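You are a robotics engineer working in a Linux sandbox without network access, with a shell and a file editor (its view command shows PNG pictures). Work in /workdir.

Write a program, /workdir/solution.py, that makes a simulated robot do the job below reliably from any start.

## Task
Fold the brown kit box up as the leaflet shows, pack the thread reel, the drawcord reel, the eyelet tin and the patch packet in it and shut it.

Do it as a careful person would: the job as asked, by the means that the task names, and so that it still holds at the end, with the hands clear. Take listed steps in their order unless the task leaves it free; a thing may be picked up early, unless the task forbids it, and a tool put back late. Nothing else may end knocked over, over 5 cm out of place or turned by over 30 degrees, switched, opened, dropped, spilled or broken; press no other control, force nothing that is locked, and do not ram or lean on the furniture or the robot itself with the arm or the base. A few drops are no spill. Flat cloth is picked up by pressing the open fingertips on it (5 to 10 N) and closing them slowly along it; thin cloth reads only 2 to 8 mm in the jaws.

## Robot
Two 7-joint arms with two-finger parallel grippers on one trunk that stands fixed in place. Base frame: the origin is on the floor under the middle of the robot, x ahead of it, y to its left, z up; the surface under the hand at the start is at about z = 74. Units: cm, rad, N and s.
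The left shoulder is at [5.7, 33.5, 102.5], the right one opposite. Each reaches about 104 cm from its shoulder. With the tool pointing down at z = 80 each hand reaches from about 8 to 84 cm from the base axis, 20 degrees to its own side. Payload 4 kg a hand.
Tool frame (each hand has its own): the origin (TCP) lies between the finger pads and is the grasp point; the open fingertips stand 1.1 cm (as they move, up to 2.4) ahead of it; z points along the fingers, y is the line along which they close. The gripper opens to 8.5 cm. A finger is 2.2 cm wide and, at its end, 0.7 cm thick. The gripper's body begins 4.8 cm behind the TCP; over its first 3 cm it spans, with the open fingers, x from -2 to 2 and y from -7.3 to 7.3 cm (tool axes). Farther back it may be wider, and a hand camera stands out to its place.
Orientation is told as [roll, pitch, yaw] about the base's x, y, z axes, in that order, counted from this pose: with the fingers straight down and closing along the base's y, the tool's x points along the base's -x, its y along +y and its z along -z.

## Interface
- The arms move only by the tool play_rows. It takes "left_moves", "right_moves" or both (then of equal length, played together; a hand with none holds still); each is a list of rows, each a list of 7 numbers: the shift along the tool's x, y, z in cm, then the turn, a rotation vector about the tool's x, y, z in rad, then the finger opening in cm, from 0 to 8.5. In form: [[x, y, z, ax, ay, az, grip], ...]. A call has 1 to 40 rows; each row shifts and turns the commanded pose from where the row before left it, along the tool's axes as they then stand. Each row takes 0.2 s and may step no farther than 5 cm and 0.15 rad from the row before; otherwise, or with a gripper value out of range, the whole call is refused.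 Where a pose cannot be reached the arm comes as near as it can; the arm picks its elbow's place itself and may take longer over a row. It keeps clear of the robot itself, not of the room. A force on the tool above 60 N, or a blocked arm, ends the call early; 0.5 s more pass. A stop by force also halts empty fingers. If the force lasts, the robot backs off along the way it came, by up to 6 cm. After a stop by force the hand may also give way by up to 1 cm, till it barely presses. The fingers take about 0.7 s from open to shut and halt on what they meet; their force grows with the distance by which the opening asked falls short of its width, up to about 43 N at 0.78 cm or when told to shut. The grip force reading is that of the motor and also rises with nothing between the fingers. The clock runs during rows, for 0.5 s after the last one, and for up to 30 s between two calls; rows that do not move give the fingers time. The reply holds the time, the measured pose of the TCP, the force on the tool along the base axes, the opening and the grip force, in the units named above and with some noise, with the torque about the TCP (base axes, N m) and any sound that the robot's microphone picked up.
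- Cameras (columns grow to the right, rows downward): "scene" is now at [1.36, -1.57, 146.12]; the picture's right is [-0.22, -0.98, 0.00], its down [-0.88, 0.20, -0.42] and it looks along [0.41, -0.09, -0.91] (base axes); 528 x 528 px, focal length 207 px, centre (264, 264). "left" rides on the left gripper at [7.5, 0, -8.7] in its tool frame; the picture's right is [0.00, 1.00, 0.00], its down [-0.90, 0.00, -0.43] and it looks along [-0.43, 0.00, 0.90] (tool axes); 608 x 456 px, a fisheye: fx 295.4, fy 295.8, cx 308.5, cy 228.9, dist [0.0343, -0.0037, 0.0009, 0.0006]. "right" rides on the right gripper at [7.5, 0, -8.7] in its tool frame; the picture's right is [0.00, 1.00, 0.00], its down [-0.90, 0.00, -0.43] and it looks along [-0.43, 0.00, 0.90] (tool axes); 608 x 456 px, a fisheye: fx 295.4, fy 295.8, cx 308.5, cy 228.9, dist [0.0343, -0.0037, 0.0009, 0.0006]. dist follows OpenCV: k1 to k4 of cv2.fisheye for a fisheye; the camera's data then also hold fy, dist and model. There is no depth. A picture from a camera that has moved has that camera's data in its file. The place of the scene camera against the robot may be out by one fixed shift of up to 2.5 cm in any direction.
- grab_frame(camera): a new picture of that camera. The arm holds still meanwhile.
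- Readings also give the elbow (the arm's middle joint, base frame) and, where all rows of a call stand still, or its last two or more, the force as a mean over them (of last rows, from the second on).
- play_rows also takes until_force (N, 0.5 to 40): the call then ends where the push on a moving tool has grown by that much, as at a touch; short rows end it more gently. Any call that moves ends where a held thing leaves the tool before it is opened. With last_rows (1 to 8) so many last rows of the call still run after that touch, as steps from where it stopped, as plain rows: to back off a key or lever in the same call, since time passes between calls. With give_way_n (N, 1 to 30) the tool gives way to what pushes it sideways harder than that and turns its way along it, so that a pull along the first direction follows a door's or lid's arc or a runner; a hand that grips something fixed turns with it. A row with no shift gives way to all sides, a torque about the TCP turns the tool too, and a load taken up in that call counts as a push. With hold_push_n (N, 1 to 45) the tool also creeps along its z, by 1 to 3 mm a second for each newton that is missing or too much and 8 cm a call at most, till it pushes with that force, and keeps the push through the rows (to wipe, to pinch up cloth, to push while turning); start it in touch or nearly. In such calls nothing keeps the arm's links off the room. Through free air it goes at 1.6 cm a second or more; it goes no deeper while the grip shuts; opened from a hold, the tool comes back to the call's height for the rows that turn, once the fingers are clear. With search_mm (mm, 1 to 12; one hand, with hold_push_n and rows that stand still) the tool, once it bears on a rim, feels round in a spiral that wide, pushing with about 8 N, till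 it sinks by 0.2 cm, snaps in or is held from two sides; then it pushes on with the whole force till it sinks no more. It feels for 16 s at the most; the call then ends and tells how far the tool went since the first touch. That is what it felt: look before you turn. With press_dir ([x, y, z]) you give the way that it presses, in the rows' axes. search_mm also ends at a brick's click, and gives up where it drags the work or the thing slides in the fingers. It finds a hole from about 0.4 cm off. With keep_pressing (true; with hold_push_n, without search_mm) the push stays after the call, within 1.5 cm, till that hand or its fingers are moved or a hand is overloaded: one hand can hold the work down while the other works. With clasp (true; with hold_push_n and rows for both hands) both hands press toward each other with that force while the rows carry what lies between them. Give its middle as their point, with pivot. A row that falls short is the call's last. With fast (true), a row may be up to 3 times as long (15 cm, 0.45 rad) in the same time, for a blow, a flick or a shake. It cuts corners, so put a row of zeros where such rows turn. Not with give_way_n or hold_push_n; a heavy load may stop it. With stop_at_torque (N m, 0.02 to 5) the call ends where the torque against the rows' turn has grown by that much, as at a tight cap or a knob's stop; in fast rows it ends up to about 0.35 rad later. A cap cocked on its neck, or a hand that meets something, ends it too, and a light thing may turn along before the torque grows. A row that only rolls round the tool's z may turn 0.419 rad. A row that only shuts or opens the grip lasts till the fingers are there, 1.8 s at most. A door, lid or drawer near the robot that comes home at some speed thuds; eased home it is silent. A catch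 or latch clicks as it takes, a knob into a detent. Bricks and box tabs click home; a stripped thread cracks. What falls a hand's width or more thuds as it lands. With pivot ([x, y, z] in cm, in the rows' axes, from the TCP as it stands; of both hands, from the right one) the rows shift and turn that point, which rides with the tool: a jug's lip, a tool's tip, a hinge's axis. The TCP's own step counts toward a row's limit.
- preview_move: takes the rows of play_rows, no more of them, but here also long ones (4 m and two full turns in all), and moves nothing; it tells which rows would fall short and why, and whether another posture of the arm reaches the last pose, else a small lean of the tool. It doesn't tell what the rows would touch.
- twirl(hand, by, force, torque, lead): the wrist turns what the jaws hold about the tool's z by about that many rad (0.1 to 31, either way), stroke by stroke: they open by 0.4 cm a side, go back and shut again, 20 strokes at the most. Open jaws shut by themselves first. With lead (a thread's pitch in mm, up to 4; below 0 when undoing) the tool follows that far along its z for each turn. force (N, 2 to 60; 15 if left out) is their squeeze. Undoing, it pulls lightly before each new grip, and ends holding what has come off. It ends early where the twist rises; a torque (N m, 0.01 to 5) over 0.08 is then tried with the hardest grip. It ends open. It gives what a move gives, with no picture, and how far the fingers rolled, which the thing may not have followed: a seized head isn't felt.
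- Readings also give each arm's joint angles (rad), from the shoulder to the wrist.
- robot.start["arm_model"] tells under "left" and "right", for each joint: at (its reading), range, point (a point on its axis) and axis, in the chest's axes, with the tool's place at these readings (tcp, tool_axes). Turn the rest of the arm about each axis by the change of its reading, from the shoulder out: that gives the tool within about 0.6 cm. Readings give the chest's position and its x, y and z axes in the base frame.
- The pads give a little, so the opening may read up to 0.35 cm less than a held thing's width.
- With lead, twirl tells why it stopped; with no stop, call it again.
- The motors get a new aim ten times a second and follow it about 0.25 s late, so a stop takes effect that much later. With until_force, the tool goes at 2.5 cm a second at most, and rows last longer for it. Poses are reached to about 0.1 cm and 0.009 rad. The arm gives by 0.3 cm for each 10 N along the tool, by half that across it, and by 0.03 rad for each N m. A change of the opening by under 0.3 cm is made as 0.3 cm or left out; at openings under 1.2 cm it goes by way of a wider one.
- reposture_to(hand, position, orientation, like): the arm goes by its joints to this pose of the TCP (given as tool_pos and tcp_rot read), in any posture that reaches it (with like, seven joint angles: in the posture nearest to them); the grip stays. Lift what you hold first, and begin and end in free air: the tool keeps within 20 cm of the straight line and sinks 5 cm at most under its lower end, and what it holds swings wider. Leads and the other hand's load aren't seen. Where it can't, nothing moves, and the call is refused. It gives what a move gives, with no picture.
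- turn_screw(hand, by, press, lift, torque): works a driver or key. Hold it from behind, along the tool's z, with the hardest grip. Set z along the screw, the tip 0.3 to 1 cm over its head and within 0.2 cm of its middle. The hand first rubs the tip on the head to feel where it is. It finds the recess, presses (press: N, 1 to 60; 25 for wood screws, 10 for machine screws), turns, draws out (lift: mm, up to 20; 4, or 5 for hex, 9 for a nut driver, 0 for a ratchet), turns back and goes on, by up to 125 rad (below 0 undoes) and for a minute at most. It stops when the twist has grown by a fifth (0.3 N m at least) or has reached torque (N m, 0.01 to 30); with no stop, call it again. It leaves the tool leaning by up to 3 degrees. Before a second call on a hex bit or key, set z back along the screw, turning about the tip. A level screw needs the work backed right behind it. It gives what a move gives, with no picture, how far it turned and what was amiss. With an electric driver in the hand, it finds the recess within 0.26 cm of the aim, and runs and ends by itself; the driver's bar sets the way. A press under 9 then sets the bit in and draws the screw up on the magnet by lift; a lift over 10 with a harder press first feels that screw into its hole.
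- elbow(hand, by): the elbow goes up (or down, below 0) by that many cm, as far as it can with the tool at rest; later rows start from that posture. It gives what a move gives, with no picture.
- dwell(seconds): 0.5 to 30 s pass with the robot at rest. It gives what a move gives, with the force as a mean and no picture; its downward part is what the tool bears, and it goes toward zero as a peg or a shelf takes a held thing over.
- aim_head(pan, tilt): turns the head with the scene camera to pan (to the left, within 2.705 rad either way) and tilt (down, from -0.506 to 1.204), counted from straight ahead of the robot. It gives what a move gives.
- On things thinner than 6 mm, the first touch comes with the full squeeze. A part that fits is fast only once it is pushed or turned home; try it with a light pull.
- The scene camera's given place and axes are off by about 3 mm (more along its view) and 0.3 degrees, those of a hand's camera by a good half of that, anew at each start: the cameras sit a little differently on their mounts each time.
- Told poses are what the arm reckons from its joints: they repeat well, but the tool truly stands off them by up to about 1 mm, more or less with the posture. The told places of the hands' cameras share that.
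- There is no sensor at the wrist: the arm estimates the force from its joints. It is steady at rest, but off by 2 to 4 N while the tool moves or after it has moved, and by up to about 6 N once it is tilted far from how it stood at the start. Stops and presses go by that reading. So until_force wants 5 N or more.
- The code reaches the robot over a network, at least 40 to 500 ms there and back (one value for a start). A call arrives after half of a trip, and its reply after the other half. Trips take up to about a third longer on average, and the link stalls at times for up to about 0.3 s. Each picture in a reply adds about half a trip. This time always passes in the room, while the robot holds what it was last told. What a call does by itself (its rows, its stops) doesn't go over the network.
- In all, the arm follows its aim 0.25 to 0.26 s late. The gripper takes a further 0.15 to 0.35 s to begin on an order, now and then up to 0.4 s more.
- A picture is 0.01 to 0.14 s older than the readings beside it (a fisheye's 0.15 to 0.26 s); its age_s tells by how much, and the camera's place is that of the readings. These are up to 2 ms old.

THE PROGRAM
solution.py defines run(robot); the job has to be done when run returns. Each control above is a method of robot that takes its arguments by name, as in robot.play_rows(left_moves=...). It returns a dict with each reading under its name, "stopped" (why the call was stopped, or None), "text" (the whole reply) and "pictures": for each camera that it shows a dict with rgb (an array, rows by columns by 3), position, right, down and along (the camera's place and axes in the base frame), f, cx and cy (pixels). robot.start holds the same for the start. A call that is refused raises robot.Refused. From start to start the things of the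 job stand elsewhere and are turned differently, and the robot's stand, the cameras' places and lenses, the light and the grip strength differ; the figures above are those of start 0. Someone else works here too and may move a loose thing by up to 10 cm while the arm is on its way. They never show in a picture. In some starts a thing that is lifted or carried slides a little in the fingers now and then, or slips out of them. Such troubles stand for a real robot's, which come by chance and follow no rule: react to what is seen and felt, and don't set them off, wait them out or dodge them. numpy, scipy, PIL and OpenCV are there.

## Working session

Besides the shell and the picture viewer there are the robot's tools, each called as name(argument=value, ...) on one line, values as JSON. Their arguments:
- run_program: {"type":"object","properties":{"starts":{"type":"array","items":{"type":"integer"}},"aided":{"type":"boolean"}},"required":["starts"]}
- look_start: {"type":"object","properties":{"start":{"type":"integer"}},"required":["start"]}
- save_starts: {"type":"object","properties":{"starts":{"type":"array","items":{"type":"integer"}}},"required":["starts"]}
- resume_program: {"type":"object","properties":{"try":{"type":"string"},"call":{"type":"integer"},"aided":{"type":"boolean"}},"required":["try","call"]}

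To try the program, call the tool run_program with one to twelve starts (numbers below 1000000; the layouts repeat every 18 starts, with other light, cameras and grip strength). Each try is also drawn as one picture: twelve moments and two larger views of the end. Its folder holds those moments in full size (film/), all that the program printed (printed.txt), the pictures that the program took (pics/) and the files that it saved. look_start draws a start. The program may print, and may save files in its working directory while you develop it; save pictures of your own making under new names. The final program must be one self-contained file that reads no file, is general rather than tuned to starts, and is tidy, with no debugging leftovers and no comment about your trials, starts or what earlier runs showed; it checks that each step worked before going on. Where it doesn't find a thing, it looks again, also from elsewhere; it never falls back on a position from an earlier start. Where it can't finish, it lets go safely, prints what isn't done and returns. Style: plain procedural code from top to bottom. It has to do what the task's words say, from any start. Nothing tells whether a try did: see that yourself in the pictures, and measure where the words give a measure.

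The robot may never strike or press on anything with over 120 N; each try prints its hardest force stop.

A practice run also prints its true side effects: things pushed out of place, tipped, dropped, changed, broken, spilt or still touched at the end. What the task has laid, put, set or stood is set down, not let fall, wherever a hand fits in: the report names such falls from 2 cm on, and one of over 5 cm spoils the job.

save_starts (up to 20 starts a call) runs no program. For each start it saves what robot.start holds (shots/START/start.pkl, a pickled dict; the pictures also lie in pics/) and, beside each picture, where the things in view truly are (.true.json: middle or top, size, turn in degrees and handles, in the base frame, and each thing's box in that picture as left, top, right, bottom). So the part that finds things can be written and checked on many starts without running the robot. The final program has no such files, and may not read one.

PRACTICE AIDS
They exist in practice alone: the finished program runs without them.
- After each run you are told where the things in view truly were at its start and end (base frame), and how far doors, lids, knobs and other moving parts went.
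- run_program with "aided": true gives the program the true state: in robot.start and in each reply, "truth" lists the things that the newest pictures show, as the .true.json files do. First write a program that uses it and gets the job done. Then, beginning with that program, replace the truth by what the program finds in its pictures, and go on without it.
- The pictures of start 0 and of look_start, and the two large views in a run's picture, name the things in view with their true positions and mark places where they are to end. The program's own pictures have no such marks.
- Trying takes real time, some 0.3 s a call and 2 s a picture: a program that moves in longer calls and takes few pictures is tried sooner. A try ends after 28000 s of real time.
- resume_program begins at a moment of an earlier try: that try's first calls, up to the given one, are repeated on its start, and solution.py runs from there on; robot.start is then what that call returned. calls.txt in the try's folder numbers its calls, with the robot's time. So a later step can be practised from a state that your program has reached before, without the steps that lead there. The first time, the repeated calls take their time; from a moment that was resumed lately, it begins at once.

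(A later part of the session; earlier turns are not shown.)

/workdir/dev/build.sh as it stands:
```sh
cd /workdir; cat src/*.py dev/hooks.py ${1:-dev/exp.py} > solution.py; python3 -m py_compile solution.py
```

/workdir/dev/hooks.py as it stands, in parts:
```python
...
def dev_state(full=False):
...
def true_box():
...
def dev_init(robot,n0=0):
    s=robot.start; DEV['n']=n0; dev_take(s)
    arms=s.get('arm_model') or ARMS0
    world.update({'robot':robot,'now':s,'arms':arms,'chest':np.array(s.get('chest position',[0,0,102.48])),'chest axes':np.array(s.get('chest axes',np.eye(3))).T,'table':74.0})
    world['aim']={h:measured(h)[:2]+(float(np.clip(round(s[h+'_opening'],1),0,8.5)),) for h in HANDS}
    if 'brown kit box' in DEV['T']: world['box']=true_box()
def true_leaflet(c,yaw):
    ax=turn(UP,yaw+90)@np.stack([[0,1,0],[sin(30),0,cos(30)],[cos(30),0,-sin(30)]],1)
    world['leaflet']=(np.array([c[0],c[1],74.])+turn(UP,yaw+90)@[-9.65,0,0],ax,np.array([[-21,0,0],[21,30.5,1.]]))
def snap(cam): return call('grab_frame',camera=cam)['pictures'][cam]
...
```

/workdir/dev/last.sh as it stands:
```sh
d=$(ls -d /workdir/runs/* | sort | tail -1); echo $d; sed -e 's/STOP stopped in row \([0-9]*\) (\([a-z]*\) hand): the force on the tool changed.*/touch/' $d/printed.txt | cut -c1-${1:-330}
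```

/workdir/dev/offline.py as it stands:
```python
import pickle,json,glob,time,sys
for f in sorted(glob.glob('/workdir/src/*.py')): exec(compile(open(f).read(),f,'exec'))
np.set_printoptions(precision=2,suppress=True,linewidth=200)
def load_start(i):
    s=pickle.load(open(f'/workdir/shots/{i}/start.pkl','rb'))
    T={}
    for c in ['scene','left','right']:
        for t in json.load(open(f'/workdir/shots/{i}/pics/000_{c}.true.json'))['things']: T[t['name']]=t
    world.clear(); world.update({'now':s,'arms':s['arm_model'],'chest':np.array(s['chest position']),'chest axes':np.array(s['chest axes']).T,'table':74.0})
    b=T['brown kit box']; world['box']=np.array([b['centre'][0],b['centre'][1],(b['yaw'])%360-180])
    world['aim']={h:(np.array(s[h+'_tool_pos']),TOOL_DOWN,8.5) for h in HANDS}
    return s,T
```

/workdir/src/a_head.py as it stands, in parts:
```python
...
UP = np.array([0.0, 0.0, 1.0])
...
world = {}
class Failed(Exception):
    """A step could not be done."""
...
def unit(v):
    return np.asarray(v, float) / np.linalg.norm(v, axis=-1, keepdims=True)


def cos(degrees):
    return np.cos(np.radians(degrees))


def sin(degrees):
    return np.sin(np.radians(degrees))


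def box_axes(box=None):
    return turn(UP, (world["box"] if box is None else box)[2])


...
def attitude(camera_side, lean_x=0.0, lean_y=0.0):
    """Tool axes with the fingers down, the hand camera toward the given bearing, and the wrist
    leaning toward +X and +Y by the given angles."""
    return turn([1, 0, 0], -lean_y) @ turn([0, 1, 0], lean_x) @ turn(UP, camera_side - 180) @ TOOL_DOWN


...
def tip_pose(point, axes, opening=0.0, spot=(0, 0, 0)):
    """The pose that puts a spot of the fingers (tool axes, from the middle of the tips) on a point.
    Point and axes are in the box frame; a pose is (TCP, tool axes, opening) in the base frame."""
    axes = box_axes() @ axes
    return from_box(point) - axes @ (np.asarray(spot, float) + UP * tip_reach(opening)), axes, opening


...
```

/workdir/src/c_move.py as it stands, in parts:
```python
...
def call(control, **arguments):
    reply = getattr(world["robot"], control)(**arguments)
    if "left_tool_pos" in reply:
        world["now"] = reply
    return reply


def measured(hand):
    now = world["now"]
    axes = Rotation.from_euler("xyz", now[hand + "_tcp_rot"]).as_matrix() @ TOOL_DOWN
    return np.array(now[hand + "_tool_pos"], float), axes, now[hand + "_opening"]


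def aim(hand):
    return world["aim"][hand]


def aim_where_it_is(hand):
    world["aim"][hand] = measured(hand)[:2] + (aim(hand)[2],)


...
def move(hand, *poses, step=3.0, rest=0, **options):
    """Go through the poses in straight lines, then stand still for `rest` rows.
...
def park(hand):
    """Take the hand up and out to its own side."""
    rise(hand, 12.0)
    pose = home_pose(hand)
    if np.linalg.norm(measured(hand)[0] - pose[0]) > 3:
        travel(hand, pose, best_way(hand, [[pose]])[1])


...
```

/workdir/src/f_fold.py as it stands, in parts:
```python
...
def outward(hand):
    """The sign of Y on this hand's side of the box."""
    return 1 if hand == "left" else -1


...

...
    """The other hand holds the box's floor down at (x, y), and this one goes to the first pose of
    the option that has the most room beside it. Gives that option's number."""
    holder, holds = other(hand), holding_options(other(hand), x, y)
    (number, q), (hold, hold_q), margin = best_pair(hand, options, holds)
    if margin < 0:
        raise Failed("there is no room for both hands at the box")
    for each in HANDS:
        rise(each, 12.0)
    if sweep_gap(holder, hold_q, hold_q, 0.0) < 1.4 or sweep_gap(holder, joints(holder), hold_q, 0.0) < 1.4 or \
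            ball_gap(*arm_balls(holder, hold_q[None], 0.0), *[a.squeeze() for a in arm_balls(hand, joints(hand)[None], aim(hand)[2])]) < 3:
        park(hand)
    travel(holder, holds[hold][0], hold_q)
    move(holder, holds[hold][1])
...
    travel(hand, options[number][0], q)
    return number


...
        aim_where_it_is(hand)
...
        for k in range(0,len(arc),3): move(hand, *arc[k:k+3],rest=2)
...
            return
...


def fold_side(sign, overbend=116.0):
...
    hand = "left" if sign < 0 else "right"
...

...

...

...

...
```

run_program(starts=[2], aided=true)

```text
start 2: the program ran to its end; ended at 248 s after 143 calls; force stops 0; side effects: kit box is still touched; picture: runs/011_start2/film.png
truly, at the start (base frame, cm): brown kit box middle [44.1, -22.2, 74.1], turned 178.0 degrees; thread reel middle [36.9, 2.9, 75.6], turned 80.0 degrees; brown kit box inside top [44.1, -22.3, 74.3], turned 178.0 degrees; drawcord reel middle [48.8, 15.1, 75.2], turned 59.0 degrees; eyelet tin middle [37.3, 10.6, 75.0], turned -76.0 degrees; patch packet middle [49.5, 2.9, 75.1], turned -96.0 degrees; red long-sleeved top middle [69.1, 29.3, 76.4], its own corners (two of the hem, then the upper outer ends) [[70.4, 38.9, 74.5], [77.9, 20.7, 74.3], [71.6, 25.0, 74.8], [63.6, 28.7, 74.3]], the middle of its top edge [75.7, 31.7, 74.1], 20% lying open; brown kit box left side middle [54.3, -22.4, 74.1], turned to -0.0 degrees (shut 90.0, open 0.0); brown kit box left front ear middle [54.6, -11.7, 74.1], turned to -0.0 degrees (shut 90.0, open 0.0); brown kit box front wall middle [44.4, -11.4, 74.1], turned to -0.0 degrees (shut 90.0, open 0.0); brown kit box inner wall middle [44.6, -5.7, 74.1], turned to 0.0 degrees (shut 90.0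, open 0.0); brown kit box wall top middle [44.5, -8.6, 74.1], turned to -0.0 degrees (shut 90.0, open 0.0); brown kit box left back ear middle [54.0, -33.1, 74.1], turned to 0.0 degrees (shut 90.0, open 0.0); brown kit box back wall middle [43.8, -32.9, 74.1], turned to -0.0 degrees (shut 90.0, open 0.0); brown kit box right side middle [33.9, -21.9, 74.1], turned to -0.0 degrees (shut 90.0, open 0.0); brown kit box right front ear middle [34.2, -11.2, 74.1], turned to -0.0 degrees (shut 90.0, open 0.0)
truly, at the end (base frame, cm): brown kit box middle [44.9, -22.2, 74.1], turned 180.0 degrees; thread reel middle [36.9, 2.9, 75.6], turned 80.0 degrees; brown kit box inside top [44.9, -22.4, 74.3], turned 180.0 degrees; drawcord reel middle [48.8, 15.1, 75.2], turned 59.0 degrees; eyelet tin middle [37.3, 10.6, 75.0], turned -76.0 degrees; patch packet middle [49.5, 2.9, 75.1], turned -96.0 degrees; brown kit box right side middle [34.7, -22.1, 74.1], turned to -0.0 degrees (shut 90.0, open 0.0); brown kit box left side middle [55.1, -22.3, 74.2], turned to 0.0 degrees (shut 90.0, open 0.0); brown kit box back wall middle [44.8, -32.9, 74.1], turned to 0.0 degrees (shut 90.0, open 0.0); brown kit box right back ear middle [34.6, -32.8, 74.2], turned to 1.2 degrees (shut 90.0, open 0.0); brown kit box left back ear middle [55.0, -33.0, 74.2], turned to 0.2 degrees (shut 90.0, open 0.0); brown kit box right front ear middle [34.8, -11.4, 74.2], turned to 0.0 degrees (shut 90.0, open 0.0); brown kit box front wall middle [45.0, -11.5, 74.2], turned to 0.0 degrees (shut 90.0, open 0.0); brown kit box left front ear middle [55.2, -11.5, 74.2], turned to 0.0 degrees (shut 90.0, open 0.0); brown kit box wall top middle [45.0, -8.6, 74.2], turned to -0.0 degrees (shut 90.0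, open 0.0); brown kit box inner wall middle [45.0, -5.7, 74.2], turned to -0.0 degrees (shut 90.0, open 0.0)
truly, parts that move: brown kit box left side turns from 90 (shut) to 0 (open) degrees: -0 at the start, -0 to -0 on the way, 0 at the end; brown kit box left front ear turns from 90 (shut) to 0 (open) degrees: -0 at the start, -0 to -0 on the way, 0 at the end; brown kit box front wall turns from 90 (shut) to 0 (open) degrees: -0 at the start, -0 to -0 on the way, 0 at the end; brown kit box inner wall turns from 90 (shut) to 0 (open) degrees: 0 at the start, 0 to 0 on the way, -0 at the end; brown kit box wall top turns from 90 (shut) to 0 (open) degrees: -0 at the start, -0 to -0 on the way, -0 at the end; brown kit box left back ear turns from 90 (shut) to 0 (open) degrees: 0 at the start, 0 to 0.2 on the way, 0.2 at the end; brown kit box back wall turns from 90 (shut) to 0 (open) degrees: -0 at the start, -0 to -0 on the way, 0 at the end; brown kit box right side turns from 90 (shut) to 0 (open) degrees: -0 at the start, -0 to 14.4 on the way, -0 at the end
-1.    0. ]
#5 set_opening:284<travel l[ 6.41 38.87 21.51] F[-1. -2.  0.] w0.0
#6 travel:331<take_places l[-14.02   0.02  11.94] F[-0. -3.  2.] w0.0 dq0.04
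back pre0.4 floor-0.10 tip[-13.3   -0.09  -0.05] F-6:  z0.24 F-5,1 a3.2  z0.70 F-5,-1 a7.8  z1.44 F-0,-0 a-0.0  rest -0.0 [ 44.22 -22.14  -1.14]
back pre0.7 floor-0.12 tip[-13.23  -0.08  -0.04] F-8:  z0.25 F-8,0 a3.3  z0.71 F-8,-2 a8.4  z1.14 F-7,-2 a12.9  rest -0.0 [ 44.28 -22.14  -1.14]
back pre1.0 floor-0.06 tip[-13.2   -0.05  -0.03] F-11:  z0.19 F-8,-1 a2.6  z0.67 F-11,0 a8.2  z1.16 F-11,-1 a13.7  rest 0.0 [ 44.44 -22.14  -1.04]
back pre1.4 floor-0.12 tip[-13.04  -0.05  -0.04] F-13:  z0.18 F-13,2 a2.5  z0.68 F-12,1 a8.2  z1.17 F-13,-0 a14.0  rest 0.0 [ 44.66 -22.18  -0.96]
side pre0.4 floor-0.12 tip[-13.78  -0.06  -0.05] F-5:  z0.22 F-4,-0 a2.3  z0.90 F2,1 a1.0  z1.44 F0,1 a1.0  rest 1.0 [ 44.66 -22.18  -0.96]
side pre0.7 floor-0.11 tip[-13.8   -0.01  -0.04] F-12:  z0.17 F-10,0 a3.4  z0.63 F-10,-1 a8.5  z1.14 F-12,-2 a14.4  rest 0.9 [ 44.72 -22.18  -0.86]
side pre1.0 floor-0.12 tip[-13.81  -0.05  -0.03] F-13:  z0.20 F-11,-2 a3.5  z0.63 F-14,-1 a8.3  z1.14 F-12,2 a14.3  rest 0.9 [ 44.78 -22.2   -0.86]
side pre1.4 floor-0.08 tip[-13.81  -0.01  -0.02] F-16:  z0.16 F-14,-2 a3.0  z0.63 F-14,-1 a8.1  z1.17 F-16,-0 a14.3  rest 0.8 [ 44.86 -22.2   -0.77]
front8 pre0.4 floor-0.01 tip[-11.41  -0.03   0.24] F-6:  z0.50 F-4,0 a3.6  z0.97 F-4,-1 a7.8  z1.66 F1,0 a0.0  rest 0.0 [ 44.84 -22.2   -0.77]
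front8 pre0.7 floor-0.03 tip[-11.35  -0.07   0.27] F-9:  z0.42 F-10,-0 a2.1  z0.95 F-10,-1 a7.9  z1.46 F-9,-2 a13.5  rest -0.0 [ 44.86 -22.2   -0.77]
front8 pre1.0 floor-0.02 tip[-11.36  -0.11   0.25] F-10:  z0.51 F-9,2 a3.0  z1.01 F-10,-1 a8.6  z1.45 F-8,-2 a13.6  rest -0.0 [ 44.88 -22.22  -0.36]
front8 pre1.4 floor-0.03 tip[-11.32  -0.08   0.24] F-15:  z0.44 F-14,1 a2.7  z0.93 F-13,0 a8.0  z1.48 F-14,1 a14.2  rest -0.0 [ 44.94 -22.24  -0.18]
front20 pre0.4 floor0.07 tip[-11.76  -0.13   0.57] F-3:  z0.83 F-0,1 a-0.0  z1.42 F1,1 a-0.0  z1.88 F0,1 a-0.0  rest -0.0 [ 44.94 -22.24  -0.18]
front20 pre0.7 floor0.09 tip[-11.52  -0.18   0.64] F-4:  z0.82 F1,1 a-0.0  z1.40 F-0,1 a-0.0  z1.87 F-0,-1 a-0.0  rest -0.0 [ 44.94 -22.24  -0.18]
front20 pre1.0 floor0.08 tip[-11.11  -0.19   0.64] F-2:  z0.83 F-1,-0 a-0.0  z1.38 F0,0 a-0.0  z1.86 F2,0 a-0.0  rest -0.0 [ 44.92 -22.24  -0.27]
front20 pre1.4 floor0.07 tip[-10.82  -0.21   0.63] F-3:  z0.88 F-0,1 a-0.0  z1.33 F-1,2 a-0.0  z1.89 F0,2 a-0.0  rest -0.0 [ 44.86 -22.22  -0.18]
```

```bash
cd /workdir
python3 - <<'E'
p='/workdir/src/c_move.py'; s=open(p).read()
i=s.index('def press_down')
s=s[:i]+'''def press_down(hand, newtons, brace=(0, 0, 0)):
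    """Press down, a little slanted toward `brace` (box frame), and keep the push on until this hand is moved."""
    direction = unit(0.18 * box_axes() @ brace - UP) @ aim(hand)[1]
    move(hand, aim(hand), rest=6, hold_push_n=newtons, keep_pressing=True, press_dir=direction.tolist())

'''
open(p,'w').write(s)
p='/workdir/src/f_fold.py'; s=open(p).read()
s=s.replace("def take_places(hand, options, x, y, newtons=25):","def take_places(hand, options, x, y, newtons=20, brace=(0, 0, 0)):").replace("press_down(holder, newtons)","press_down(holder, newtons, brace)")
i=s.index('def fold_side')
s=s[:i]+'''def scoop(hand, at, length, direction):
    """Lift a flat flap by its edge: the fingertips, on the table, press against the edge and go up
    along its arc. `at(out, z)` is the pose with their leading edge that far outside the crease and
    that high. The push is still felt at the top only if the flap has come along."""
    for squeeze in (1.3, 1.6, 1.9, 1.9):
        move(hand, at(length + 0.7, 3.0))
        aim_where_it_is(hand)
        move(hand, at(length + 0.7, 0.6))
        move(hand, at(length + 0.7, -0.3), step=0.2, until_force=5)
        floor = aim(hand)[0][2] - at(0, 0)[0][2] - 0.08
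        move(hand, at(length + 0.7, floor), at(length - squeeze, floor), step=0.5, rest=2)
        arc = [at((length - squeeze) * cos(a), (length - squeeze / 2) * sin(a) + floor + 0.2 * min(1, a / 8)) for a in range(4, 53, 4)]
        for k in range(0,len(arc),3): move(hand, *arc[k:k+3],rest=2)
        held_back = (measured(hand)[0] - aim(hand)[0]) @ box_axes() @ direction
        move(hand, at(length + 1.2, length * sin(52)), step=1.5)
        print('held',held_back)
        if held_back > 0.3:
            return
    raise Failed("a flap could not be lifted by its edge")


def fold_side(sign, overbend=116.0):
    """Raise a side wall with the side of the fingers, and bend it past upright."""
    hand = "left" if sign < 0 else "right"
    choices = [(attitude(side, 0, lean * outward(hand)), y * outward(hand)) for lean in LEANS for y in (1, 3) for side in (0, 180)]

    def place(out, z, axes, y):
        return tip_pose([sign * (7.65 + out + 1.1), y, z + 0.47 * abs(axes[2, 1])], axes)

    options = [[place(6, 12, *c), place(6, 0, *c), place(2, 4.5, *c), place(-2.5, 3.4, *c)] for c in choices]
    choice = choices[take_places(hand, options, -sign * 3.5, 0.0, 40, (sign, 0, 0))]

    def at(out, z):
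        return place(out, z, *choice)

    scoop(hand, at, 5.1, (sign, 0, 0))
    move(hand, at(5.8, 0.4), at(4.5, 0.4), at(3.2, 1.8), at(1.6, 3.0), at(0.15, 3.5), step=0.7, rest=3)
    move(hand, at(3.5 / np.tan(np.radians(overbend)) + 0.15, 3.5), step=0.5, rest=5)
    move(hand, at(2.0, 3.5), step=1.0)

'''
open(p,'w').write(s)
E
cat > dev/exp.py <<'E'
LEANS=(0,10,20,30)
def run(robot):
    global LEANS
    dev_init(robot)
    true_leaflet([77,-20],-98)
    fold_side(-1)
    world['box']=true_box()
    LEANS=(20,)
    fold_side(1,125)
    park('right'); park('left'); snap('scene'); call('dwell',seconds=30); print(dev_state(True))
E
sh dev/build.sh
```

```text
(no output)
```

run_program(starts=[2], aided=true)

```text
start 2: the program crashed; ended at 180 s after 87 calls; force stops 0; side effects: kit box is still touched; picture: runs/012_start2/film.png
truly, at the start (base frame, cm): brown kit box middle [44.1, -22.2, 74.1], turned 178.0 degrees; thread reel middle [36.9, 2.9, 75.6], turned 80.0 degrees; brown kit box inside top [44.1, -22.3, 74.3], turned 178.0 degrees; drawcord reel middle [48.8, 15.1, 75.2], turned 59.0 degrees; eyelet tin middle [37.3, 10.6, 75.0], turned -76.0 degrees; patch packet middle [49.5, 2.9, 75.1], turned -96.0 degrees; red long-sleeved top middle [69.1, 29.3, 76.4], its own corners (two of the hem, then the upper outer ends) [[70.4, 38.9, 74.5], [77.9, 20.7, 74.3], [71.6, 25.0, 74.8], [63.6, 28.7, 74.3]], the middle of its top edge [75.7, 31.7, 74.1], 20% lying open; brown kit box left side middle [54.3, -22.4, 74.1], turned to -0.0 degrees (shut 90.0, open 0.0); brown kit box left front ear middle [54.6, -11.7, 74.1], turned to -0.0 degrees (shut 90.0, open 0.0); brown kit box front wall middle [44.4, -11.4, 74.1],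 turned to -0.0 degrees (shut 90.0, open 0.0); brown kit box inner wall middle [44.6, -5.7, 74.1], turned to 0.0 degrees (shut 90.0, open 0.0); brown kit box wall top middle [44.5, -8.6, 74.1], turned to -0.0 degrees (shut 90.0, open 0.0); brown kit box left back ear middle [54.0, -33.1, 74.1], turned to 0.0 degrees (shut 90.0, open 0.0); brown kit box back wall middle [43.8, -32.9, 74.1], turned to -0.0 degrees (shut 90.0, open 0.0); brown kit box right side middle [33.9, -21.9, 74.1], turned to -0.0 degrees (shut 90.0, open 0.0); brown kit box right front ear middle [34.2, -11.2, 74.1], turned to -0.0 degrees (shut 90.0, open 0.0)
truly, at the end (base frame, cm): brown kit box middle [44.6, -22.8, 74.1], turned 178.0 degrees; thread reel middle [36.9, 2.9, 75.6], turned 80.0 degrees; brown kit box inside top [44.6, -23.0, 74.3], turned 178.0 degrees; drawcord reel middle [48.8, 15.1, 75.2], turned 59.0 degrees; eyelet tin middle [37.3, 10.6, 75.0], turned -76.0 degrees; patch packet middle [49.5, 2.9, 75.1], turned -96.0 degrees; brown kit box right side middle [35.5, -22.4, 76.2], turned to 54.3 degrees (shut 90.0, open 0.0); brown kit box left side middle [54.3, -23.2, 75.7], turned to 36.4 degrees (shut 90.0, open 0.0); brown kit box front wall middle [45.0, -12.1, 74.2], turned to 0.0 degrees (shut 90.0, open 0.0); brown kit box left back ear middle [53.8, -33.9, 75.7], turned to 0.0 degrees (shut 90.0, open 0.0); brown kit box right front ear middle [35.9, -11.7, 76.2], turned to -0.0 degrees (shut 90.0, open 0.0); brown kit box wall top middle [45.2, -9.2, 74.2], turned to -0.0 degrees (shut 90.0, open 0.0); brown kit box back wall middle [44.1, -33.5, 74.1], turned to 0.0 degrees (shut 90.0, open 0.0); brown kit box right back ear middle [35.0, -33.1, 76.2],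 turned to 0.0 degrees (shut 90.0, open 0.0); brown kit box left front ear middle [54.7, -12.5, 75.7], turned to 0.0 degrees (shut 90.0, open 0.0); brown kit box inner wall middle [45.3, -6.4, 74.2], turned to -0.0 degrees (shut 90.0, open 0.0)
truly, parts that move: brown kit box left side turns from 90 (shut) to 0 (open) degrees: -0 at the start, -0 to 67.8 on the way, 36.4 at the end; brown kit box left front ear turns from 90 (shut) to 0 (open) degrees: -0 at the start, -0 to -0 on the way, 0 at the end; brown kit box front wall turns from 90 (shut) to 0 (open) degrees: -0 at the start, -0 to -0 on the way, 0 at the end; brown kit box inner wall turns from 90 (shut) to 0 (open) degrees: 0 at the start, 0 to 0 on the way, -0 at the end; brown kit box wall top turns from 90 (shut) to 0 (open) degrees: -0 at the start, -0 to -0 on the way, -0 at the end; brown kit box left back ear turns from 90 (shut) to 0 (open) degrees: 0 at the start, 0 to 0 on the way, 0 at the end; brown kit box back wall turns from 90 (shut) to 0 (open) degrees: -0 at the start, -0 to -0 on the way, 0 at the end; brown kit box right side turns from 90 (shut) to 0 (open) degrees: -0 at the start, -0 to 104.9 on the way, 54.3 at the end
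-3.29  1.56] F[17. -2.  3.] w0.0 Ls=24
#63 scoop:399<fold_side r[12.85 -3.27  2.4 ] F[14. -1.  4.] w0.0 Ls=35
#64 scoop:399<fold_side r[12.31 -3.25  3.14] F[10. -2.  3.] w0.0 Ls=45
#65 scoop:399<fold_side r[11.48 -3.14  3.64] F[ 6. -2.  3.] w0.0 Ls=57
#66 scoop:399<fold_side r[11.22 -3.13  3.73] F[ 6. -2.  2.] w0.0 Ls=61
#67 scoop:401<fold_side r[15.04 -2.98  4.18] F[-2.  0. -0.] w0.0 Ls=29
held 0.29908766600533226
#68 scoop:392<fold_side r[14.56 -2.92  3.15] F[1. 0. 1.] w0.0
#69 scoop:394<fold_side r[14.55 -2.99  0.77] F[-0. -0.  1.] w0.0
#70 scoop:395<fold_side r[14.53 -3.02  0.1 ] F[-1. -0.  5.] w0.0
#71 scoop:397<fold_side r[12.51 -3.09  0.13] F[8. 1. 5.] w0.0 Ls=43
#72 scoop:399<fold_side r[11.95 -3.06  0.81] F[ 2.  1. -1.] w0.0 Ls=51
#73 scoop:399<fold_side r[11.74 -3.04  1.63] F[ 2. -1. -0.] w0.0 Ls=54
#74 scoop:399<fold_side r[11.39 -3.04  2.41] F[ 3. -1. -1.] w0.0 Ls=59
#75 scoop:399<fold_side r[10.91 -3.02  3.01] F[ 4. -0. -2.] w0.0 Ls=65
#76 scoop:399<fold_side r[10.81 -2.99  3.17] F[ 3. -1. -2.] w0.0 Ls=67 box=[ 44.5 -22.8  74.1  -2.    0. ]
#77 scoop:401<fold_side r[14.99 -3.04  4.09] F[-1. -1.  0.] w0.0 Ls=35
held 0.08112112391528488
#78 scoop:392<fold_side r[14.56 -3.    3.13] F[-0.  0.  3.] w0.0
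#79 scoop:394<fold_side r[14.51 -2.98  0.8 ] F[-1. -1. -0.] w0.0
#80 scoop:395<fold_side r[14.55 -3.01  0.08] F[-1.  1.  3.] w0.0 touch
#81 scoop:397<fold_side r[12.32 -3.03  0.36] F[6. 0. 5.] w0.0 Ls=46
#82 scoop:399<fold_side r[11.93 -2.98  0.98] F[ 1. -1. -2.] w0.0 Ls=52
#83 scoop:399<fold_side r[11.76 -3.01  1.87] F[ 1.  1. -0.] w0.0 Ls=55
#84 scoop:399<fold_side r[11.44 -2.98  2.63] F[ 2. -0. -1.] w0.0 Ls=60
#85 scoop:399<fold_side r[10.95 -2.97  3.23] F[ 2.  1. -2.] w0.0 Ls=66
#86 scoop:399<fold_side r[10.81 -2.98  3.45] F[ 2. -0. -1.] w0.0 Ls=68
#87 scoop:401<fold_side r[15.07 -3.    4.11] F[-2.  1.  1.] w0.0 Ls=36
held 0.09130155275578838
Traceback (most recent call last):
  File "solution.py", line 501, in run
    fold_side(1,125)
    ~~~~~~~~~^^^^^^^
  File "solution.py", line 422, in fold_side
    scoop(hand, at, 5.1, (sign, 0, 0))
    ~~~~~^^^^^^^^^^^^^^^^^^^^^^^^^^^^^
  File "solution.py", line 405, in scoop
    raise Failed("a flap could not be lifted by its edge")
<run_path>.Failed: a flap could not be lifted by its edge
```

```bash
cd /workdir && sh dev/last.sh 150 | head -66
```

```text
/workdir/runs/012_start2
#1 set_opening:284<travel r[ 6.34  2.33 28.64] F[-0. -0.  0.] w0.0 box=[ 44.1 -22.2  74.1  -2.    0. ]
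#2 travel:331<take_places r[ 3.52 -0.   11.99] F[ 1. -0.  1.] w0.0 dq0.03
#3 take_places:381<fold_side r[3.51 0.07 1.15] F[-1.  0.  1.] w0.0
#4 press_down:351<take_places r[3.38 0.02 0.55] F[-3. -4. 42.] w0.0 box=[ 44.1 -22.2  74.1  -1.    0. ]
#5 set_opening:284<travel l[ 6.49 38.86 21.48] F[-0. -2.  2.] w0.0
#6 travel:331<take_places l[-14.84   1.01  11.98] F[ 2. -1.  1.] w0.0 dq0.07
#7 scoop:392<fold_side l[-14.6    1.02   3.08] F[-1. -2.  1.] w0.0
#8 scoop:394<fold_side l[-14.48   0.93   0.54] F[ 1. -2.  2.] w0.0
#9 scoop:395<fold_side l[-14.55   1.06  -0.04] F[-1. -2.  1.] w0.0 touch
#10 scoop:397<fold_side l[-13.79   0.92  -0.02] F[-17.   1.   7.] w0.0
#11 scoop:399<fold_side l[-13.69   0.93   0.69] F[-12.  -1.   0.] w0.0 Rs=8
#12 scoop:399<fold_side l[-12.19   0.92   1.84] F[-1. -2.  2.] w0.0 Rs=0
#13 scoop:399<fold_side l[-11.84   0.95   2.71] F[-1. -2.  1.] w0.0
#14 scoop:399<fold_side l[-11.3    0.96   3.4 ] F[-0. -2.  1.] w0.0
#15 scoop:399<fold_side l[-11.05   0.98   3.6 ] F[-1. -2.  0.] w0.0
#16 scoop:401<fold_side l[-15.02   0.93   3.98] F[-0. -2.  2.] w0.0
held -0.02508858016568633
#17 scoop:392<fold_side l[-14.56   0.95   2.93] F[ 1. -2.  2.] w0.0
#18 scoop:394<fold_side l[-14.51   0.93   0.69] F[ 1. -4.  2.] w0.0
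#19 scoop:395<fold_side l[-14.59   1.03  -0.03] F[ 2. -1.  2.] w0.0 touch
#20 scoop:397<fold_side l[-13.67   0.89  -0.03] F[-17.   3.   8.] w0.0 box=[ 44.3 -22.1  74.1  -1.    0. ]
#21 scoop:399<fold_side l[-13.53   0.9    0.67] F[-16.  -1.  -1.] w0.0 Rs=8
#22 scoop:399<fold_side l[-11.85   0.99   1.77] F[1. 0. 1.] w0.0 Rs=1
#23 scoop:399<fold_side l[-11.53   0.95   2.6 ] F[-1. -3. -0.] w0.0
#24 scoop:399<fold_side l[-11.01   0.95   3.26] F[-0. -1.  0.] w0.0
#25 scoop:399<fold_side l[-10.85   0.99   3.49] F[ 0. -0.  1.] w0.0
#26 scoop:401<fold_side l[-14.96   0.91   4.01] F[-0. -3.  1.] w0.0
held -0.04999412177696161
#27 scoop:392<fold_side l[-14.54   0.98   2.98] F[-2. -3.  0.] w0.0
#28 scoop:394<fold_side l[-14.51   0.97   0.64] F[-1. -2.  1.] w0.0
#29 scoop:395<fold_side l[-14.51   1.01  -0.04] F[ 1. -1.  4.] w0.0 touch
#30 scoop:397<fold_side l[-13.56   0.87  -0.01] F[-17.   3.   7.] w0.0
#31 scoop:399<fold_side l[-13.43   0.89   0.67] F[-19.  -2.   1.] w0.0 Rs=9
#32 scoop:399<fold_side l[-13.22   0.89   1.51] F[-17.  -1.   1.] w0.0 Rs=18 box=[ 44.5 -22.1  74.1  -1.    0. ]
#33 scoop:399<fold_side l[-12.83   0.9    2.45] F[-16.  -1.   4.] w0.0 Rs=30
#34 scoop:399<fold_side l[-12.08   0.83   3.41] F[-14.   1.   8.] w0.0 Rs=44
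#35 scoop:399<fold_side l[-11.73   0.81   3.7 ] F[-13.   2.   7.] w0.0 Rs=50
#36 scoop:401<fold_side l[-15.     0.98   3.99] F[-0. -1.  3.] w0.0 Rs=21
held 0.9595137920268049
#37 fold_side:423 l[-9.19  0.85  3.55] F[-5. -3.  3.] w0.0 Rs=82
#38 fold_side:424 l[-7.55  0.86  3.52] F[-5. -2.  1.] w0.0 Rs=105
#39 fold_side:425 l[-10.77   0.86   3.52] F[-2. -2.  1.] w0.0 Rs=63
#40 rise:291<take_places l[-11.1    1.05  11.99] F[-0. -2. -1.] w0.0 Rs=54
#41 rise:291<take_places r[ 2.77  0.08 10.18] F[ 0. -1. -1.] w0.0
#42 rise:291<park r[ 2.82  0.04 12.03] F[-0.  0. -1.] w0.0
#43 travel:331<park r[ -2.22 -17.89  31.61] F[ 0.  1. -1.] w0.0 dq0.06
#44 travel:331<take_places l[-3.48 -0.05 11.97] F[-1.  1.  2.] w0.0 dq0.06
#45 take_places:381<fold_side l[-3.55  0.07  1.19] F[-0. -0.  2.] w0.0
#46 press_down:351<take_places l[-3.27 -0.18  0.83] F[-12.  10.  39.] w0.0 box=[ 44.6 -22.4  74.1  -1.    0. ]
#47 travel:331<take_places r[14.69 -3.01 12.23] F[-1. -1.  1.] w0.0 dq0.04
#48 scoop:392<fold_side r[14.48 -2.98  3.19] F[-0.  0.  1.] w0.0
#49 scoop:394<fold_side r[14.54 -3.02  0.86] F[-1. -0.  2.] w0.0
#50 scoop:395<fold_side r[14.58 -2.95  0.09] F[-0.  0.  4.] w0.0
#51 scoop:397<fold_side r[13.79 -3.36  0.26] F[19. -2.  1.] w0.0 Ls=2 box=[ 44.5 -22.6  74.1  -2.    0. ]
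#52 scoop:399<fold_side r[13.62 -3.36  1.26] F[17. -2. -1.] w0.0 Ls=13
#53 scoop:399<fold_side r[13.29 -3.42  2.24] F[17. -3.  2.] w0.0 Ls=25
#54 scoop:399<fold_side r[11.9  -3.    2.51] F[-1.  1. -1.] w0.0 Ls=7
#55 scoop:399<fold_side r[11.31 -2.99  3.21] F[ 1.  1. -0.] w0.0
#56 scoop:399<fold_side r[11.14 -3.01  3.47] F[-0. -1. -1.] w0.0
#57 scoop:401<fold_side r[15.11 -3.1   4.13] F[-1.  1.  0.] w0.0
held 0.05221412982080239
#58 scoop:392<fold_side r[14.56 -3.06  3.13] F[ 0. -0.  1.] w0.0
#59 scoop:394<fold_side r[14.63 -2.95  0.77] F[-1.  1.  1.] w0.0
#60 scoop:395<fold_side r[14.55 -3.    0.09] F[1. 0. 3.] w0.0 touch
#61 scoop:397<fold_side r[13.62 -3.25  0.55] F[22. -1.  3.] w0.0 Ls=12 box=[ 44.5 -22.7  74.1  -3.    0. ]
```

```bash
cd /workdir && ls src dev runs && cat src/a_head.py
```

```text
dev:
build.sh
exp.py
hooks.py
last.sh
lib0.py
lib1.py
m0.png
m1.png
mont.py
offline.py
rect019.png
rect021.png
rect023.png
t1.py
va.png
vb.png
vis.py

runs:
002_start6
003_start1
004_start6
005_start6
006_start2
007_start2
008_start2
009_start2
010_start2
011_start2
012_start2

src:
a_head.py
b_arm.py
c_move.py
f_fold.py
"""Fold the kit box up as its leaflet shows, pack the four sewing things in it and shut it.

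Lengths are in cm, angles in degrees unless they are joint angles. The box frame has its origin on
the table under the middle of the box's floor, with Y toward the front wall and Z up.
"""
import cv2
import numpy as np
from scipy.optimize import least_squares
from scipy.spatial.transform import Rotation

HANDS = ("left", "right")
UP = np.array([0.0, 0.0, 1.0])
TOOL_DOWN = np.diag([-1.0, 1.0, -1.0])

# What the program knows at the moment: the last readings, the aims of the hands, the things seen.
world = {}


class Failed(Exception):
    """A step could not be done."""


# ---------------------------------------------------------------------------- geometry

def turn(axis, degrees):
    return Rotation.from_rotvec(np.radians(degrees) * np.asarray(axis, float)).as_matrix()


def unit(v):
    return np.asarray(v, float) / np.linalg.norm(v, axis=-1, keepdims=True)


def cos(degrees):
    return np.cos(np.radians(degrees))


def sin(degrees):
    return np.sin(np.radians(degrees))


def box_axes(box=None):
    return turn(UP, (world["box"] if box is None else box)[2])


def from_box(points, box=None):
    """Box frame to base frame; a box pose is (x, y, yaw)."""
    box = world["box"] if box is None else box
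    return np.asarray(points, float) @ box_axes(box).T + [box[0], box[1], world["table"]]


def to_box(points):
    return (np.asarray(points, float) - from_box([0, 0, 0])) @ box_axes()


def attitude(camera_side, lean_x=0.0, lean_y=0.0):
    """Tool axes with the fingers down, the hand camera toward the given bearing, and the wrist
    leaning toward +X and +Y by the given angles."""
    return turn([1, 0, 0], -lean_y) @ turn([0, 1, 0], lean_x) @ turn(UP, camera_side - 180) @ TOOL_DOWN


def tip_reach(opening):
    """How far the fingertips stand ahead of the TCP."""
    return float(np.interp(opening, [0, 2, 4, 6, 7.3, 8.5], [2.43, 2.45, 2.28, 1.92, 1.55, 1.11]))


def tip_pose(point, axes, opening=0.0, spot=(0, 0, 0)):
    """The pose that puts a spot of the fingers (tool axes, from the middle of the tips) on a point.
    Point and axes are in the box frame; a pose is (TCP, tool axes, opening) in the base frame."""
    axes = box_axes() @ axes
    return from_box(point) - axes @ (np.asarray(spot, float) + UP * tip_reach(opening)), axes, opening


def shifted(pose, by, opening=None):
    return pose[0] + np.asarray(by, float), pose[1], pose[2] if opening is None else opening
```

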